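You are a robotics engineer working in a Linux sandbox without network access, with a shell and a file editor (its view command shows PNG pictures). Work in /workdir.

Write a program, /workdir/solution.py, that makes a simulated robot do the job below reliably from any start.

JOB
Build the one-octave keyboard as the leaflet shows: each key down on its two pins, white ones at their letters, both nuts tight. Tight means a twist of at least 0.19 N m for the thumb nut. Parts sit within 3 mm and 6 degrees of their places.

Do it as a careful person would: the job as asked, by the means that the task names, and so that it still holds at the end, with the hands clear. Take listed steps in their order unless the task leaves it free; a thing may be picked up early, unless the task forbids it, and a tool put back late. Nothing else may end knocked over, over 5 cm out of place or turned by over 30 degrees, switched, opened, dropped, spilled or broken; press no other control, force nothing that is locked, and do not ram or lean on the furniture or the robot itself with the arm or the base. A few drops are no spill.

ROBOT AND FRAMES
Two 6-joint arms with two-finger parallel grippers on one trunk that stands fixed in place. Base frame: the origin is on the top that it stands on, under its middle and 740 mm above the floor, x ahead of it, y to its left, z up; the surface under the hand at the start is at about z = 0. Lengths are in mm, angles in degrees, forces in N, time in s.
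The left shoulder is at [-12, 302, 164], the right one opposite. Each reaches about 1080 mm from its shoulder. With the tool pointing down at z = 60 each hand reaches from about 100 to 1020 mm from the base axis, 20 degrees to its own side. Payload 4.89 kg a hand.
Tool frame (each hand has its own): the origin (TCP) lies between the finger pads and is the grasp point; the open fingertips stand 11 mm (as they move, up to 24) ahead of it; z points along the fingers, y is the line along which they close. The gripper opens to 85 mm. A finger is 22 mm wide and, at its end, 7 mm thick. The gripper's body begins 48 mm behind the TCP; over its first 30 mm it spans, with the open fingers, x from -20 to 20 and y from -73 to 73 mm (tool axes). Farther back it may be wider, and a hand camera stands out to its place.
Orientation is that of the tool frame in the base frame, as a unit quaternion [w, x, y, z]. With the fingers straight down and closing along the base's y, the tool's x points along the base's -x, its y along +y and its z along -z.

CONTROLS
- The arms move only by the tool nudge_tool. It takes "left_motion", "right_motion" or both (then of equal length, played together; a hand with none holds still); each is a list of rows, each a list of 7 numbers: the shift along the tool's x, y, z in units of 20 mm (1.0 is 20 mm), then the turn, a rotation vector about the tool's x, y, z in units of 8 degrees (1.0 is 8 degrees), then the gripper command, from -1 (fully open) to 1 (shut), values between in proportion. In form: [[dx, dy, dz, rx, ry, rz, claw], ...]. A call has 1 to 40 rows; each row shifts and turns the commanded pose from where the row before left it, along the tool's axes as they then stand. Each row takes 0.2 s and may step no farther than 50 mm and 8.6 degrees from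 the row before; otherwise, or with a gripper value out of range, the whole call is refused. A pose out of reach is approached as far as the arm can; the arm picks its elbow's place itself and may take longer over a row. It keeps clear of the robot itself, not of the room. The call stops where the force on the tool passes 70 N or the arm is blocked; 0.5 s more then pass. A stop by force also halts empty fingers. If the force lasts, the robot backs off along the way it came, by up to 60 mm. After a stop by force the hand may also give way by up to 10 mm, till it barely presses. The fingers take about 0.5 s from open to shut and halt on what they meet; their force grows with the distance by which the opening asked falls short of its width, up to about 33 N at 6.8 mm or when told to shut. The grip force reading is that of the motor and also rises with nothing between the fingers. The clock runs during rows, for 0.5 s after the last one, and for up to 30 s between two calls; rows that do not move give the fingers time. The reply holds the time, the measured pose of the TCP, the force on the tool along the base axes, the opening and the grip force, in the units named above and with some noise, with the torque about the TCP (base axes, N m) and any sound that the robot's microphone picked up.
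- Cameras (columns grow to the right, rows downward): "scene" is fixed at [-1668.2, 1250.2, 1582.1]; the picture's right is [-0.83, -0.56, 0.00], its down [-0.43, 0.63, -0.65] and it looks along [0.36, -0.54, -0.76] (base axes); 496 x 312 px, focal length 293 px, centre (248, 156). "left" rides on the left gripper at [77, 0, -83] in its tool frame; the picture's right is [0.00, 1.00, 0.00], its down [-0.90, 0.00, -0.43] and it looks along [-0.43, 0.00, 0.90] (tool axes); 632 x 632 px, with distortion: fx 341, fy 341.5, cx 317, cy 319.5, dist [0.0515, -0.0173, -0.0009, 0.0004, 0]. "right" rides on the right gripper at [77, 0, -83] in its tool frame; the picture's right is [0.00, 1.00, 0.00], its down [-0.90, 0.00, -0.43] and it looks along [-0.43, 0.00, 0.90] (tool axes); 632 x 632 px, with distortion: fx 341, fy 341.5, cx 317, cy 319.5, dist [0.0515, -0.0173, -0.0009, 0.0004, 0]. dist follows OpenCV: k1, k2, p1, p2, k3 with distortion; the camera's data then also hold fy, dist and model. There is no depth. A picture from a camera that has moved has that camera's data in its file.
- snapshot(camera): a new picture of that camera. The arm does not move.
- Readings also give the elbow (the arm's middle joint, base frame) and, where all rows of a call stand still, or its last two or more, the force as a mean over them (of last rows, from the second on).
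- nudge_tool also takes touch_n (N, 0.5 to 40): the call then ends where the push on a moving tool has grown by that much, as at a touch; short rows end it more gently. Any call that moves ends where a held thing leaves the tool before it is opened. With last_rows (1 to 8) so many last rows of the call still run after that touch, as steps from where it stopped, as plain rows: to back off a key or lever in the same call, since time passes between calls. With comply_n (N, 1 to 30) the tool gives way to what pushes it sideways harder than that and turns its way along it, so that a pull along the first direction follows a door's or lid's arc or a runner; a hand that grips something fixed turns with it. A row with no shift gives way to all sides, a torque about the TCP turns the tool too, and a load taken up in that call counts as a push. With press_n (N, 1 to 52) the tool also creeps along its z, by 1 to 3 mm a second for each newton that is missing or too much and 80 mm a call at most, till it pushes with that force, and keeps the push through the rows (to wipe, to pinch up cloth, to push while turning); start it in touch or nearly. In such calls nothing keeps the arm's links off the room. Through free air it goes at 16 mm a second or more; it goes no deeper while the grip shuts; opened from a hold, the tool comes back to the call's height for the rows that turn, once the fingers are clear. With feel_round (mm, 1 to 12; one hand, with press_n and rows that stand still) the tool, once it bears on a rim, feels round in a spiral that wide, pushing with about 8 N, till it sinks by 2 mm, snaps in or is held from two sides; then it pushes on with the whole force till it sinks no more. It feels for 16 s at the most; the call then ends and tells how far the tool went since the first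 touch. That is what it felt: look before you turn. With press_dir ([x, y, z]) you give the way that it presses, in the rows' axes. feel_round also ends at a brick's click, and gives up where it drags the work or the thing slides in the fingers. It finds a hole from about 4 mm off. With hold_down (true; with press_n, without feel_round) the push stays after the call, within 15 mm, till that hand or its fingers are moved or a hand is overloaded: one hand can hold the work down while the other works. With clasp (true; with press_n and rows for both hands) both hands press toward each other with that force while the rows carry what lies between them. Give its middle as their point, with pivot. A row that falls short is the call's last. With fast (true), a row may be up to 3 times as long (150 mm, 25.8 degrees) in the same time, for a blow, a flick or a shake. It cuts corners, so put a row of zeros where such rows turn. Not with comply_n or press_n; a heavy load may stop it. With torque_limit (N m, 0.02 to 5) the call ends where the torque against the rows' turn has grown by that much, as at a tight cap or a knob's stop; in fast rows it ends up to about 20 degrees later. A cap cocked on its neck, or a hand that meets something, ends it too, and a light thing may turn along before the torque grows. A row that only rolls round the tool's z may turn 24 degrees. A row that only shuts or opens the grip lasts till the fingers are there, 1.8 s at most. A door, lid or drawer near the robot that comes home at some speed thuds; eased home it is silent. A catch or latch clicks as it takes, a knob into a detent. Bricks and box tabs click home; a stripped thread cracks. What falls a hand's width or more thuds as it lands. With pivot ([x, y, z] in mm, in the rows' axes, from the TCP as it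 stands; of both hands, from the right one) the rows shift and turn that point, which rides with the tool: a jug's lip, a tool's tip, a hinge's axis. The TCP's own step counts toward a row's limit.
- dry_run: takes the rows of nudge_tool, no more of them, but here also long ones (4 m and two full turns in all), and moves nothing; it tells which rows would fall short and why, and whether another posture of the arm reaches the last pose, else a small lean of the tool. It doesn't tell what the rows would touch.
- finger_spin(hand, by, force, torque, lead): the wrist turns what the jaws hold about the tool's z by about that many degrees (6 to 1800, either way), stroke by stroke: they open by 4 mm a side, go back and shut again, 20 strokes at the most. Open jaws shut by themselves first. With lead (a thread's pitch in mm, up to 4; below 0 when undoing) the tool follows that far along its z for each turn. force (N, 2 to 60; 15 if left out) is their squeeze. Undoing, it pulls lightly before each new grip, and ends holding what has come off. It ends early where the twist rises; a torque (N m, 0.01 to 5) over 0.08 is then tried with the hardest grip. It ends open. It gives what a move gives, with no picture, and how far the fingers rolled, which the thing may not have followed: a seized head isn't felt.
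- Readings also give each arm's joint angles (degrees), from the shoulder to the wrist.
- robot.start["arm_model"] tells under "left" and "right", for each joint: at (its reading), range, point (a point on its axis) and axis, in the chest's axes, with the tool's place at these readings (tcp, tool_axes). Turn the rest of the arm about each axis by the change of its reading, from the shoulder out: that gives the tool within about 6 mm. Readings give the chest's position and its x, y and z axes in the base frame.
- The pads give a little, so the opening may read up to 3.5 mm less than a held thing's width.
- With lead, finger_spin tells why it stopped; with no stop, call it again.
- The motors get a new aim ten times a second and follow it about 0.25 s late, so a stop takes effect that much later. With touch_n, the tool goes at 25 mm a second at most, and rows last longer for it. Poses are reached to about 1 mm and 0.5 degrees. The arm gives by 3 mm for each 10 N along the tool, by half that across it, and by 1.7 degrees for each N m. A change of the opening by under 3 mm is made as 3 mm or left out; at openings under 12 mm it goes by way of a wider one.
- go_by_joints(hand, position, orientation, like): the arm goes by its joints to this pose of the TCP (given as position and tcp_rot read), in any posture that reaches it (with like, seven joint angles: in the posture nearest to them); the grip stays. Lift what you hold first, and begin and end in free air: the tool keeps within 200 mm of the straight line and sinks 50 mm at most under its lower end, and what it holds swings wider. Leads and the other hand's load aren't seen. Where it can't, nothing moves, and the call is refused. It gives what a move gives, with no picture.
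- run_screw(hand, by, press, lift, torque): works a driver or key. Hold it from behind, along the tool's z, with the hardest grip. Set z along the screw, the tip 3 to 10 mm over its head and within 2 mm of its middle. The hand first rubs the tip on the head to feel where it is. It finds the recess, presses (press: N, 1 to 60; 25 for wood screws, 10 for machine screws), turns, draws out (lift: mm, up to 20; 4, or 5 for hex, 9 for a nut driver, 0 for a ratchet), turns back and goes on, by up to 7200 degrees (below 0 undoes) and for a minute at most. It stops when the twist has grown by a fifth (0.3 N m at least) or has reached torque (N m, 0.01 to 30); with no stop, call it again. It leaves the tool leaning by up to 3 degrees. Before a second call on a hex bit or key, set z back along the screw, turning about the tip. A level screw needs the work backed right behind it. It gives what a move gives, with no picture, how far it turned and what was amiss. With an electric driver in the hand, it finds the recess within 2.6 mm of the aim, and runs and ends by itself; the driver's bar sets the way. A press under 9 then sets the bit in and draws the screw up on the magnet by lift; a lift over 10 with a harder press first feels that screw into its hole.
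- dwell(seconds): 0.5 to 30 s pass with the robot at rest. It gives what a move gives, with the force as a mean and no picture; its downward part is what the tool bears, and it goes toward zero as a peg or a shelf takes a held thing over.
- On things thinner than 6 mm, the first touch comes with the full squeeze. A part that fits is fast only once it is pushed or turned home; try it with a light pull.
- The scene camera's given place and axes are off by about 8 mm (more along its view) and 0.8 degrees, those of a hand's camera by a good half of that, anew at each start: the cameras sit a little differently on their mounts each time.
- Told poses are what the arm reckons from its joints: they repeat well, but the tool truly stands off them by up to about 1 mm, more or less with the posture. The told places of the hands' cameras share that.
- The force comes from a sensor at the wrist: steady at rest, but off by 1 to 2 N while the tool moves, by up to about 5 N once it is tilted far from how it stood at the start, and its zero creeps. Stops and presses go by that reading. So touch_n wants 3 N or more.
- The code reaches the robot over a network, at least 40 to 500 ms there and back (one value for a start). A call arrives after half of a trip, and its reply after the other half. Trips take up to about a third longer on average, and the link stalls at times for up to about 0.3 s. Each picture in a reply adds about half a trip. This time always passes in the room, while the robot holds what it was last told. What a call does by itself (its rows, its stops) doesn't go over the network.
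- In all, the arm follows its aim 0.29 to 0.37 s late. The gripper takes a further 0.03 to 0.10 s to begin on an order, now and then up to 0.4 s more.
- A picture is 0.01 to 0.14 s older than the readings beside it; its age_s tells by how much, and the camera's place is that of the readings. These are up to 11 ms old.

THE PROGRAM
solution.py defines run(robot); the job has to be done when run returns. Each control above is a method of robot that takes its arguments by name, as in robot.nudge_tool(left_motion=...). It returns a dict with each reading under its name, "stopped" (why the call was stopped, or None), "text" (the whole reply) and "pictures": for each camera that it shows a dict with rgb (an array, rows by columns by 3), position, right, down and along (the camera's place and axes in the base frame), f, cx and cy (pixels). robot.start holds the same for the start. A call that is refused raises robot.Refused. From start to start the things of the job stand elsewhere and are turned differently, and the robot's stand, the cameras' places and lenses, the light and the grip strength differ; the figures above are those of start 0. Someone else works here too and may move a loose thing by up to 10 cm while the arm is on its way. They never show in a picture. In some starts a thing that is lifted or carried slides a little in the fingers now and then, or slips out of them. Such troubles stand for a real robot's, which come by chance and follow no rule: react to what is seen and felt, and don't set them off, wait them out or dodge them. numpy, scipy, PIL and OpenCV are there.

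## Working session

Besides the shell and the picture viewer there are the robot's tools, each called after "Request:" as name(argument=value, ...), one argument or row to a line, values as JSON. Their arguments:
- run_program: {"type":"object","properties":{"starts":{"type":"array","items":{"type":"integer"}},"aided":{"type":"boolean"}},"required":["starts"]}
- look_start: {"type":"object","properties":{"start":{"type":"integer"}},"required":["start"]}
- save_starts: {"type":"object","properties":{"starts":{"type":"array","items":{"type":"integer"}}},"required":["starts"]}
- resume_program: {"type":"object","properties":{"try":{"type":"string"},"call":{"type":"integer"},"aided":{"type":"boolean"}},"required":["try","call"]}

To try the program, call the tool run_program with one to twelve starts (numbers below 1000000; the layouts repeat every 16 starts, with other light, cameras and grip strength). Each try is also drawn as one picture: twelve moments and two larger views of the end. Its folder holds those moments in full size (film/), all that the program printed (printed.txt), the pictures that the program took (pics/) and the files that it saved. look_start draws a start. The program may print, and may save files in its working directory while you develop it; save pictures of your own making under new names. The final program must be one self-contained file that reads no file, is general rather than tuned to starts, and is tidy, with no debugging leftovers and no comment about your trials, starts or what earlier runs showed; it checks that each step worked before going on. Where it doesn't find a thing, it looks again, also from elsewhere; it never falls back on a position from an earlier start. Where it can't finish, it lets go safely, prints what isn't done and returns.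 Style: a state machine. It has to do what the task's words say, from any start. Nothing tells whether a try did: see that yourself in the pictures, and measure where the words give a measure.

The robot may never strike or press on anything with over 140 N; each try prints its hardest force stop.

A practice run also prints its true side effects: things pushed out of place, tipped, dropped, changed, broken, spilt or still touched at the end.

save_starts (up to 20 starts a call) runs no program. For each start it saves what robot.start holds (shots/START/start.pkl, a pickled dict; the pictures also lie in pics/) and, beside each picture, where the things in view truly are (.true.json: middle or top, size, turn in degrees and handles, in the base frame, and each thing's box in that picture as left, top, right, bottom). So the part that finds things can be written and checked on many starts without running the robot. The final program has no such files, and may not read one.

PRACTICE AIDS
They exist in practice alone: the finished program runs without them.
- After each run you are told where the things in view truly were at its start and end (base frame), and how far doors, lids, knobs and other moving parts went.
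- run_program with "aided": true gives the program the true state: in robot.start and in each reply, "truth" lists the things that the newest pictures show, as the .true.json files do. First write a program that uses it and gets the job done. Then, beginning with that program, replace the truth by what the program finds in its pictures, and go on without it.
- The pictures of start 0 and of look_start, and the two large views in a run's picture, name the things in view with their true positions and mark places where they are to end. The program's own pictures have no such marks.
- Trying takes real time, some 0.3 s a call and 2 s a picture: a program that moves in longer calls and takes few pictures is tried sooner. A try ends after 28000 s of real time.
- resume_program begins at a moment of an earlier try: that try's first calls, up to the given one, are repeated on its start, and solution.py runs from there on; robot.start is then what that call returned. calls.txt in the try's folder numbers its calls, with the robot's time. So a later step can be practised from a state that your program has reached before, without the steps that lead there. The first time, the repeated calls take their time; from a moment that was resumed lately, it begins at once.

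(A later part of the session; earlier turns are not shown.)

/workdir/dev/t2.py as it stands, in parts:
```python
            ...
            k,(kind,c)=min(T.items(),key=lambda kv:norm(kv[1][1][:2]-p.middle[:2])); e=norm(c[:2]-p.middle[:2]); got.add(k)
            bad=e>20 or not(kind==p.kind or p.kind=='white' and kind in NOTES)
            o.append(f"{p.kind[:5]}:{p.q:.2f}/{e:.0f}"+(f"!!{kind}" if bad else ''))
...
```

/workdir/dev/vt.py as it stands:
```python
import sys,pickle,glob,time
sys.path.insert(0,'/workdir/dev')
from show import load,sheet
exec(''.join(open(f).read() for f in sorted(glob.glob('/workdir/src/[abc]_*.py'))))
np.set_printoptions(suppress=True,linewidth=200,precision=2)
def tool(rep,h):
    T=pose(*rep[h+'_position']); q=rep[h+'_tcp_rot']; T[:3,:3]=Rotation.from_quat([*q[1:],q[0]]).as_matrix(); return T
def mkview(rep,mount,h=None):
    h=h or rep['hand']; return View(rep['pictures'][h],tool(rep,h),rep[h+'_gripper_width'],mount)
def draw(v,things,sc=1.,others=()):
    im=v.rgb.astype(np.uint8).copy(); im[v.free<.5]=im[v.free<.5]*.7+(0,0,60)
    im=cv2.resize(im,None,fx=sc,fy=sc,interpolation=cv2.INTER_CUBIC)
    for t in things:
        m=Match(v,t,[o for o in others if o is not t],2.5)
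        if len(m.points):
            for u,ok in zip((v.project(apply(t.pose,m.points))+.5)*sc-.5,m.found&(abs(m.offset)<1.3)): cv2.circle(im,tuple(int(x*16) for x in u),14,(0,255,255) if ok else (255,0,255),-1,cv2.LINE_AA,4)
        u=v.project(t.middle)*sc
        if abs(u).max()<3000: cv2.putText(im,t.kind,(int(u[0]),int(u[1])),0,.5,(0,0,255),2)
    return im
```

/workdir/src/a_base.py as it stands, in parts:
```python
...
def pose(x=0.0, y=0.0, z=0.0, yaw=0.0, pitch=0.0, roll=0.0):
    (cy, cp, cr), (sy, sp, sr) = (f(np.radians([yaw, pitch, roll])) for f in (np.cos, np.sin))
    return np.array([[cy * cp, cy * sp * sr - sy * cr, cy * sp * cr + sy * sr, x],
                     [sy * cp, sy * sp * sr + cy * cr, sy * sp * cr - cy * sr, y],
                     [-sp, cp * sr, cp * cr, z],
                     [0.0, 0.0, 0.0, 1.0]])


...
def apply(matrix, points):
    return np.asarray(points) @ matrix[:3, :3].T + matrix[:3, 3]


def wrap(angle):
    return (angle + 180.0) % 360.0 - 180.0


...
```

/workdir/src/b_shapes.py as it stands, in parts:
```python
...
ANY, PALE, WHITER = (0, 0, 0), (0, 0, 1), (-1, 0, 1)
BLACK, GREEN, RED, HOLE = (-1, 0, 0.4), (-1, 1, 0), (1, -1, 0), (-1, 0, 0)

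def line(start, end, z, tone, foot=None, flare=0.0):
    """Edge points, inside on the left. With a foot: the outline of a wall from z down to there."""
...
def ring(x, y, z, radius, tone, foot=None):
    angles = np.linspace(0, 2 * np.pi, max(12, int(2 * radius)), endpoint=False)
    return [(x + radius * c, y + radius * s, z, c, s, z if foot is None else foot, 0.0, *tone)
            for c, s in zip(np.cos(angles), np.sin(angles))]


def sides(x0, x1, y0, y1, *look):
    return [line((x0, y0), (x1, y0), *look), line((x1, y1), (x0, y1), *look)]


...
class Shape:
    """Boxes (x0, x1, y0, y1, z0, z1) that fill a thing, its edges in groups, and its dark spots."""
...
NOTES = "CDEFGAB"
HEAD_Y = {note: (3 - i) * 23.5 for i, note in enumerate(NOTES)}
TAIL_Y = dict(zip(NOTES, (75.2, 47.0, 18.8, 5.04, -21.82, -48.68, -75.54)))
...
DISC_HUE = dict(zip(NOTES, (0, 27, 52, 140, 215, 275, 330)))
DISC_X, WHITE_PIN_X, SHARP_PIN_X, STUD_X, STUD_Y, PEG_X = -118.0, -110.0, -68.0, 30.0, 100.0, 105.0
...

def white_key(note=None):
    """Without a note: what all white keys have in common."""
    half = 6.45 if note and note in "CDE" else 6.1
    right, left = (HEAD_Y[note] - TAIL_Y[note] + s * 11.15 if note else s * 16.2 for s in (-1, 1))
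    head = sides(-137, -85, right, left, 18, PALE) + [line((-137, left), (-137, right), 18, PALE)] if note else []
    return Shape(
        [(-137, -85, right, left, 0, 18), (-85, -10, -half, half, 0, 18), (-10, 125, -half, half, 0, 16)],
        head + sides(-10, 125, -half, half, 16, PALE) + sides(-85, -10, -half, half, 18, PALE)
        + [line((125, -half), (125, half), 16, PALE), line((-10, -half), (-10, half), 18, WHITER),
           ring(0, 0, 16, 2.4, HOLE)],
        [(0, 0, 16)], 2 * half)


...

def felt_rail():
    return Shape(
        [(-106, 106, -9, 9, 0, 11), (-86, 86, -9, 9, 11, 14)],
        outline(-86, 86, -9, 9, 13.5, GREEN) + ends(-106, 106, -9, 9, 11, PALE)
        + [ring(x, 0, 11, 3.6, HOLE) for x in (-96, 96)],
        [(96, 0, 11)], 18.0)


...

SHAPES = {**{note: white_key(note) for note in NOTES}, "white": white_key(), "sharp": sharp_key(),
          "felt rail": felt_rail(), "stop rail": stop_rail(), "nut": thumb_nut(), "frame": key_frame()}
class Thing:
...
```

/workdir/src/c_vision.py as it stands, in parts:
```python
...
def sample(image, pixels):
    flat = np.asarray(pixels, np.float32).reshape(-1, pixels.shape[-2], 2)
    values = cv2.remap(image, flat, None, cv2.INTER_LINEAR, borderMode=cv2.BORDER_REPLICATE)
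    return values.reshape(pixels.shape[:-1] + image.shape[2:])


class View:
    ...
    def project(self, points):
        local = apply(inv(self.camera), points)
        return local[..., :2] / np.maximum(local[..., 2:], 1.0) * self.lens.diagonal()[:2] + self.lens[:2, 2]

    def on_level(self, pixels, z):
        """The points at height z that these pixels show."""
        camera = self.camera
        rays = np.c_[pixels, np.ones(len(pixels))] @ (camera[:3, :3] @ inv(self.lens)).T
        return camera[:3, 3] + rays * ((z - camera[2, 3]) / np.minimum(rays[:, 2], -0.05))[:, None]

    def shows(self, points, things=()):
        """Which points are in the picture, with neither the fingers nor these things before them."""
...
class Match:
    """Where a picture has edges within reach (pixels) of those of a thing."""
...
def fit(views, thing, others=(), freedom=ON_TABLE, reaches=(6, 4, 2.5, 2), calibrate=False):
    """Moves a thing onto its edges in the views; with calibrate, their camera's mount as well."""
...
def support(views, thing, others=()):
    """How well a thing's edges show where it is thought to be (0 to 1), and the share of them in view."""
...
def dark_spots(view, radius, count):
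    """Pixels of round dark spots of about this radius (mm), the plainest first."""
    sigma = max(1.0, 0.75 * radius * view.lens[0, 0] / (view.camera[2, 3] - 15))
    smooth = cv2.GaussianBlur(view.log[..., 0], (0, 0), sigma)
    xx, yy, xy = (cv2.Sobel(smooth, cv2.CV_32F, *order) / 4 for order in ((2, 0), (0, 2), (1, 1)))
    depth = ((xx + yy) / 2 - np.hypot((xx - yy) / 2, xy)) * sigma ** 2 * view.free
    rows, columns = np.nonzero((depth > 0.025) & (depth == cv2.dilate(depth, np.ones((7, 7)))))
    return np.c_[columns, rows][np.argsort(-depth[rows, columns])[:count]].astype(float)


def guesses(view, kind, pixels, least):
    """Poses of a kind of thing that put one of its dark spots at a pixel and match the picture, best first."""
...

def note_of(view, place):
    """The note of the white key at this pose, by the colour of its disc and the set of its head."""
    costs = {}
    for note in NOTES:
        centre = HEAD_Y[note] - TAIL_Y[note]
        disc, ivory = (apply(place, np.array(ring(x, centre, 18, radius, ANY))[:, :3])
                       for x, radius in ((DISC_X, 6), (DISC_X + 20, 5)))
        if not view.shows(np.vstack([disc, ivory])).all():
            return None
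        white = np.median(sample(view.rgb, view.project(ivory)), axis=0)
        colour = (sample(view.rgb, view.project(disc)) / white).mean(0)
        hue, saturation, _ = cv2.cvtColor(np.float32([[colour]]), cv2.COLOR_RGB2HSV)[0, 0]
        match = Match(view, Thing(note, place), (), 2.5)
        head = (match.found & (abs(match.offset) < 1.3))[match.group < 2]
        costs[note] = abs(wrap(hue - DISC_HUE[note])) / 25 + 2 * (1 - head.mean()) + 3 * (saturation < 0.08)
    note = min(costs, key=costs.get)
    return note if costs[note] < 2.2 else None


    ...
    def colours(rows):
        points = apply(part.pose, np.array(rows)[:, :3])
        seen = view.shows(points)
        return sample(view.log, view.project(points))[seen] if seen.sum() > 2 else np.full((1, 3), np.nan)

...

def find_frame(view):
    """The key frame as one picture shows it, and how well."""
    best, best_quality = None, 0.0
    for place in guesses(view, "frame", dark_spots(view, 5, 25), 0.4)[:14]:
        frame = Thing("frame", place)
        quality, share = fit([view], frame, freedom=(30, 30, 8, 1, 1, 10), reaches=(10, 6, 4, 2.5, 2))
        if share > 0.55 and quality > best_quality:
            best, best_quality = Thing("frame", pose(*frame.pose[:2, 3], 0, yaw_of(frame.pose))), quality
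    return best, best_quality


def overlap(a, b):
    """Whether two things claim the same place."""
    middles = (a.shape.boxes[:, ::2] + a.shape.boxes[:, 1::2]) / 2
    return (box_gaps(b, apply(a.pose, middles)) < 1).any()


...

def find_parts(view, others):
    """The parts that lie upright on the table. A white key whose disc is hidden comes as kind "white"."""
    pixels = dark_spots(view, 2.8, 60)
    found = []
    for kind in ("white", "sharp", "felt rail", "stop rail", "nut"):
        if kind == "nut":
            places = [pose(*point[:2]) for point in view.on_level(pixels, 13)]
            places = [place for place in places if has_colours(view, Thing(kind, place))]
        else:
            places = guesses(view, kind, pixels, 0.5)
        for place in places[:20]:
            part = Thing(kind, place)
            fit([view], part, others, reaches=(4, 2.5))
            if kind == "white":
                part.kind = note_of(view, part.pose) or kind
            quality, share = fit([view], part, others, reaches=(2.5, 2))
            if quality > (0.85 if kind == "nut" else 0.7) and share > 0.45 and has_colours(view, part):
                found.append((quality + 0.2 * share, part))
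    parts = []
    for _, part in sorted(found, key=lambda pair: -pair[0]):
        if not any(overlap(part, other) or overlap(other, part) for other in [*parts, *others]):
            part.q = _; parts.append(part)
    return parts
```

View /workdir/v/s1.png

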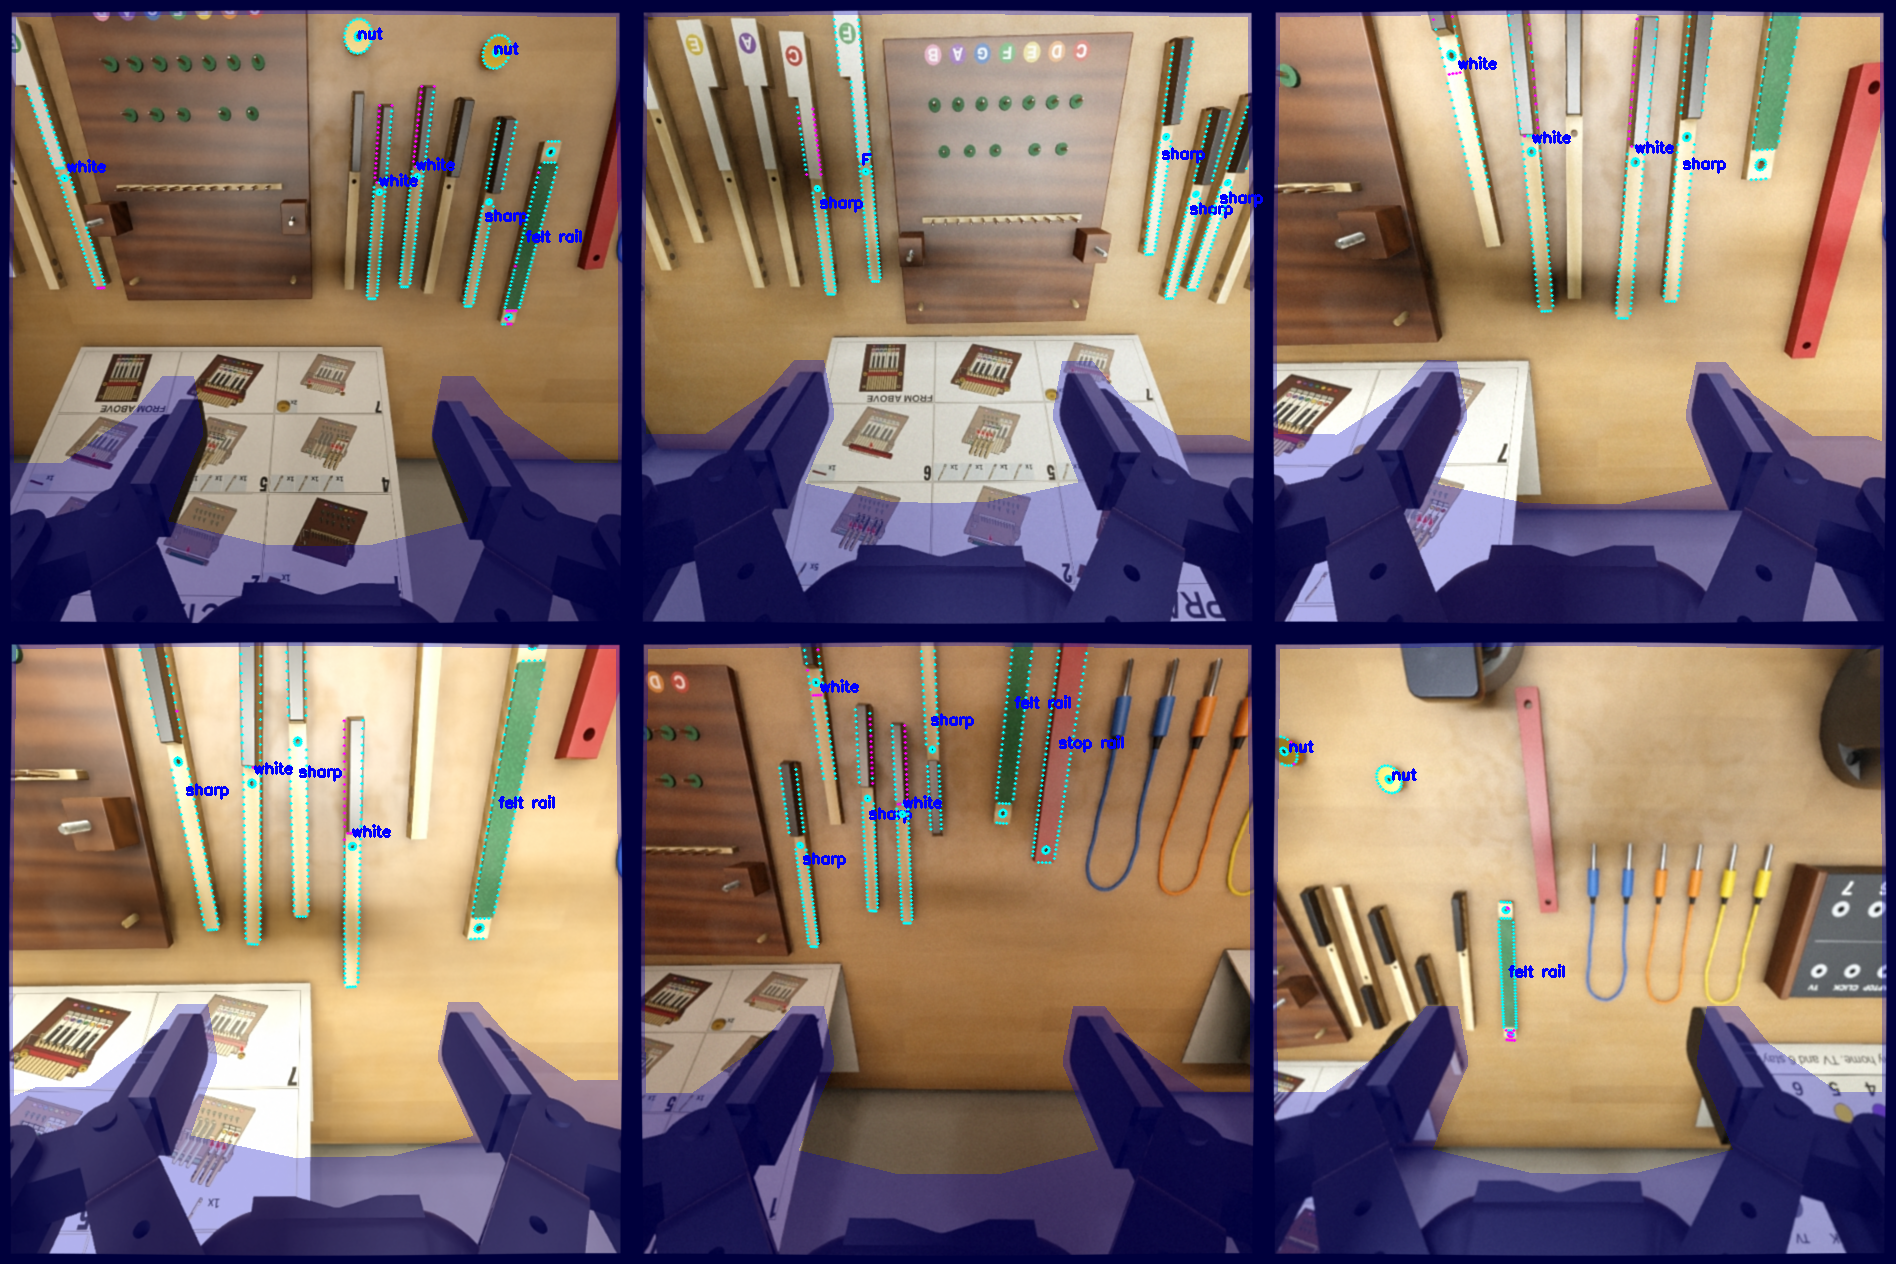

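```bash
cd /workdir/src; python3 - <<'E'
s=open('b_shapes.py').read()
a=s.index('def white_key'); b=s.index('def felt_rail')
s=s[:a]+'''def key_tail(half):
    return sides(0, 125, -half, half, 16, PALE) + [line((125, -half), (125, half), 16, PALE), ring(0, 0, 16, 2.35, HOLE)]


def white_key(note):
    half = 6.45 if note in "CDE" else 6.1
    right, left = (HEAD_Y[note] - TAIL_Y[note] + side * 11.15 for side in (-1, 1))
    return Shape(
        [(-137, -85, right, left, 0, 18), (-85, -10, -half, half, 0, 18), (-10, 125, -half, half, 0, 16)],
        sides(-137, -85, right, left, 18, PALE) + sides(-85, -10, -half, half, 18, PALE) + key_tail(half)
        + [line((-10, -half), (-10, half), 18, WHITER), line((-137, left), (-137, right), 18, PALE)],
        [(0, 0, 16)], 2 * half)


def sharp_key():
    return Shape([(-83, 125, -5.85, 5.85, 0, 16), (-82, -10, -4.8, 4.8, 16, 29)],
                 sides(-80, -10, -4.8, 4.8, 29, ANY, 16, 1.0) + key_tail(5.85), [(0, 0, 16)], 11.7)


def any_key():
    """A key of which only the tail has been seen."""
    return Shape([(-83, 125, -6.1, 6.1, 0, 16)], key_tail(6.1), [(0, 0, 16)])


'''+s[b:]
s=s.replace('"white": white_key()','"key": any_key()').replace("BLACK, GREEN, RED, HOLE = (-1, 0, 0.4), ","GREEN, RED, HOLE = ")
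open('b_shapes.py','w').write(s)
s=open('c_vision.py').read()
a=s.index('def note_of'); b=s.index('def find_frame')
s=s[:a]+'''def colours(view, place, rows):
    """The logarithms of the colours at these points of a thing; not numbers where they are hidden."""
    points = apply(place, np.array(rows)[:, :3])
    seen = view.shows(points)
    return sample(view.log, view.project(points))[seen] if seen.mean() > 0.25 else np.full((1, 3), np.nan)


def looks_like_nut(view, place):
    top, around = (colours(view, place, ring(0, 0, 13, radius, ANY)) for radius in (8, 19))
    return top[:, 0].std() < 0.12 and norm(np.median(top, 0) - np.median(around, 0)) > 0.1


def kind_of_key(view, place):
    """The note of the key whose tail has this pose, "sharp", "key" if that can't be seen, None if it is no key."""
    tail, neck, cap = (np.median(colours(view, place, line((x0, 0), (x1, 0), z, ANY)), 0)
                       for x0, x1, z in ((5, 120, 16), (-60, -15, 18), (-60, -15, 27)))
    if cap[0] < tail[0] - 1.0 and neck[0] < tail[0] - 1.0:
        return "sharp"
    if min(neck @ (1, 0, -1), cap @ (1, 0, -1)) > tail @ (1, 0, -1) - 0.05 and cap[0] > tail[0] - 0.5:
        return None
    if not view.shows(apply(place, [(x, y, 18) for x in (-126, -95) for y in (-12, 12)])).all():
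        return "key"
    costs = {}
    for note in NOTES:
        disc, ivory = (np.exp(colours(view, place, ring(x, HEAD_Y[note] - TAIL_Y[note], 18, radius, ANY)))
                       for x, radius in ((DISC_X, 6), (DISC_X + 20, 5)))
        hue, saturation, _ = cv2.cvtColor(np.float32([[disc.mean(0) / np.median(ivory, 0)]]), cv2.COLOR_RGB2HSV)[0, 0]
        match = Match(view, Thing(note, place), (), 2.5)
        head = (match.found & (abs(match.offset) < 1.5))[match.group < 2]
        if len(head) > 5 and np.log(np.median(ivory, 0)) @ (1, 0, -1) < tail @ (1, 0, -1) - 0.05 and saturation > 0.08:
            costs[note] = abs(wrap(hue - DISC_HUE[note])) / 25 + 2.5 * (1 - head.mean())
    if costs and min(costs.values()) < 2.0:
        return min(costs, key=costs.get)
    return "sharp" if support([view], Thing("sharp", place))[0] > 0.75 and cap[0] < tail[0] else "key"


'''+s[b:]
a=s.index('def find_parts')
s=s[:a]+'''def find_parts(view, others):
    """The parts that lie upright on the table."""
    pixels = dark_spots(view, 2.8, 60)
    found = []
    for kind in ("key", "felt rail", "stop rail", "nut"):
        if kind == "nut":
            places = [pose(*point[:2]) for point in view.on_level(pixels, 13)]
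            places = [place for place in places if looks_like_nut(view, place)]
        else:
            places = guesses(view, kind, pixels, 0.55)
        for place in places[:24]:
            part = Thing(kind, place)
            if fit([view], part, others, reaches=(4, 2.5))[0] < 0.6:
                continue
            if kind == "key":
                part.kind = kind_of_key(view, part.pose)
            if part.kind is None or (kind == "nut" and not looks_like_nut(view, part.pose)):
                continue
            quality, share = fit([view], part, others, reaches=(2.5, 2))
            if quality > (0.85 if kind == "nut" else 0.7) and share > 0.45:
                found.append((quality + 0.2 * share - 0.2 * (part.kind == "key"), part))
    parts = []
    for _, part in sorted(found, key=lambda pair: -pair[0]):
        if not any(overlap(part, other) or overlap(other, part) for other in [*parts, *others]):
            part.q = _; parts.append(part)
    return parts
'''
s=s.replace('''    smooth = cv2.GaussianBlur(view.log[..., 0], (0, 0), sigma)''','''    smooth = cv2.GaussianBlur(view.log, (0, 0), sigma)''')
s=s.replace("depth = ((xx + yy) / 2 - np.hypot((xx - yy) / 2, xy)) * sigma","depth = ((xx + yy) / 2 - np.hypot((xx - yy) / 2, xy)).max(2) * sigma")
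open('c_vision.py','w').write(s)
E
cd ../dev; sed -i "s/p.kind=='white' and kind in NOTES/p.kind=='key' and kind in [*NOTES,'sharp']/; s/o.append(f\"{p.kind\[:5\]}:{p.q:.2f}\/{e:.0f}\"/o.append(f\"{p.kind[:2]}{p.q*10:.0f}\"/; s/bad=e>20/bad=e>(40 if p.kind=='key' else 20)/" t2.py; python3 t2.py | cut -c1-220
```

```text
0 R0 B12 E12 C12 A12 ke10 ke10 ke10 MISS [] 1.1
0 R1 B12 E12 C12 F12 A12 ke10 ke10 MISS [] 0.7
0 R2 C12 A12 F12 nu12 sh10 ke10 sh10 sh10 sh9 MISS ['B'] 0.7
0 K0 ke10 ke10 ke10 ke10 ke10 ke10 MISS [] 0.8
0 K1 sh12 fe11 ke10 ke10 ke10 ke10 MISS [] 0.7
0 L0 sh12 sh12 nu12 nu12 sh12 sh11 fe10 sh10 ke8 ke8 MISS [] 0.8
0 L1 sh12 sh12 st12 nu12 nu12 sh12 sh12 sh12 fe11 F11 ke10 MISS [] 0.9
0 L2 sh12 nu12 nu12 sh12 sh11 sh11 st10 fe10 sh10 MISS [] 0.8
1 R0 G12 F12 C12 B12 E11 ke10 ke10 MISS [] 0.7
1 R1 sh12 sh12 F12 C11 sh10 ke10 ke10 MISS [] 0.7
1 R2 sh12 sh12 fe12 nu12 nu12 C12 sh12 F12 sh10 MISS ['stop rail'] 0.9
1 K0 G12 ke10 ke10 ke10 ke10 MISS [] 0.6
1 K1 sh12 fe11 ke10 ke10 MISS [] 0.6
1 L0 st12 fe12 sh11 sh11 sh11 ke10 MISS [] 0.6
1 L1 sh12 sh12 fe12 st12 nu12 sh12 nu11 sh11 sh10 MISS [] 0.8
1 L2 sh12 st12 fe12 MISS [] 0.6
2 R0 B12 F12 E12 A12 ke10 ke10 ke10 MISS [] 0.7
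2 R1 sh12 F12 sh12 ke10 ke10 ke10 ke10 ke10 MISS [] 0.8
2 R2 C12 fe12 nu12 nu12 sh11 sh10 ke10 sh10 sh10 MISS ['sharp', 'F', 'stop rail'] 0.8
2 K0 ke10 ke10 ke10 ke10 ke10 MISS [] 0.6
2 K1 fe11 ke10 ke10 ke10 ke10 MISS [] 0.8
2 L0 sh12 st12 sh11 fe11 sh10 ke10 sh10 MISS [] 0.8
2 L1 fe12 st12 nu12 sh12 sh12 sh10 sh9 sh9 MISS [] 1.0
2 L2 sh12 sh11 st11 fe9 MISS [] 0.8
3 R0 G12 C12 E12 A12 F12 ke10 ke10 MISS [] 0.9
3 R1 C12 sh12 A12 F12 E12 ke10 ke10 ke10 MISS [] 1.0
3 R2 E12 nu12 nu12 A12 sh12 sh12 F12 sh12 C12 fe11 sh11 sh10 MISS [] 1.1
3 K0 ke10 ke10 ke10 ke10 ke10 ke10 ke10 MISS [] 0.9
3 K1 fe11 ke10 ke10 ke10 ke10 ke10 MISS ['stop rail'] 0.6
3 L0 fe11 st10 sh10 ke8 ke8 ke8 ke8 MISS [] 0.6
3 L1 nu12 nu11 sh11 sh11 sh11 sh10 fe10 st9 ke8 MISS [] 0.7
3 L2 sh11 sh10 sh10 fe10 st10 ke8 MISS [] 1.0
5 R0 B12 G12 F12 A12 C12 E12 D12 MISS [] 1.0
5 R1 F12 A12 E12 C12 sh12 ke10 ke10 ke10 ke10 MISS [] 0.9
5 R2 sh12 E12 nu12!!nut nu12 sh12 fe12 sh12 sh11 sh10 ke10 MISS ['F', 'A'] 1.0
5 K0 A12 E12 C11 ke10 ke10 ke10 ke10 MISS [] 0.8
5 K1 fe12 ke10 ke10 ke10 ke10 MISS [] 0.6
5 L0 sh12 ke10 ke10 sh10 sh10 fe10 MISS [] 0.7
5 L1 sh12 fe12 nu12 nu12!!nut st12 sh12 sh10 sh10 ke7 MISS [] 0.7
5 L2 sh12 sh11 sh10 st10 ke10 fe9 MISS [] 0.7
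6 R0 B12 G12 E12 D12 A12 nu10!!keyboard leaflet ke10 ke10 MISS [] 0.7
6 R1 E12 B12 G12 A12 D12 ke10 ke10 MISS [] 0.7
6 R2 F12 C12 A12 E12 nu12 D12 sh12 ke10 ke7 MISS [] 0.7
6 K0 ke10 ke10 ke10 ke10 ke10 ke10 MISS [] 0.7
6 K1 sh12 ke10 ke10 MISS [] 0.6
6 L0 sh12 sh11 sh11 ke10 ke10 ke10 ke10 ke7!!keyboard leaflet MISS [] 0.7
6 L1 sh12 F12 sh12 sh12 fe12 nu12 nu12!!nut sh12 sh11 ke10 ke10 MISS ['stop rail'] 0.7
6 L2 sh12 sh12 fe11 ke10 ke10 ke9 MISS ['stop rail'] 0.7
7 R0 G12 F12 D12 A12 E11 ke10 ke10 MISS [] 0.7
7 R1 sh12 sh12 fe12 sh12 sh11 sh11 ke10 MISS [] 0.7
7 R2 sh12 sh12 nu12 nu12 sh12 sh12 fe11 sh10 ke10 MISS ['stop rail'] 0.7
7 K0 G11 ke10 ke10 ke10 ke10 ke10 MISS [] 0.6
7 K1 fe12 sh12 sh11 ke10 ke10 ke10 MISS [] 0.7
7 L0 sh10 sh10 sh10 sh10 fe9 sh9 MISS [] 0.7
7 L1 nu12 nu11 fe10 st9 ke7 MISS ['sharp', 'sharp', 'sharp'] 0.7
7 L2 fe9 MISS [] 0.5
9 R0 G12 D12 A12 ke10 ke10 ke10 ke10 MISS [] 0.6
9 R1 sh12 fe12 st12 sh11 ke10 ke10 ke10 ke7!!stop rail MISS [] 0.6
9 R2 sh12 sh12 sh12 st12 nu12 nu12!!nut sh12 fe12 sh11 MISS [] 0.7
9 K0 G12 ke10 ke10 ke10 MISS [] 0.6
9 K1 sh12 fe11 ke10 ke10 ke10 MISS ['stop rail'] 0.6
9 L0 sh11 sh11 sh10 st10 fe9 MISS [] 0.6
9 L1 st12 nu11!!nut sh11 sh11 fe11 sh10!!sharp MISS [] 0.6
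9 L2  MISS ['stop rail'] 0.5
```

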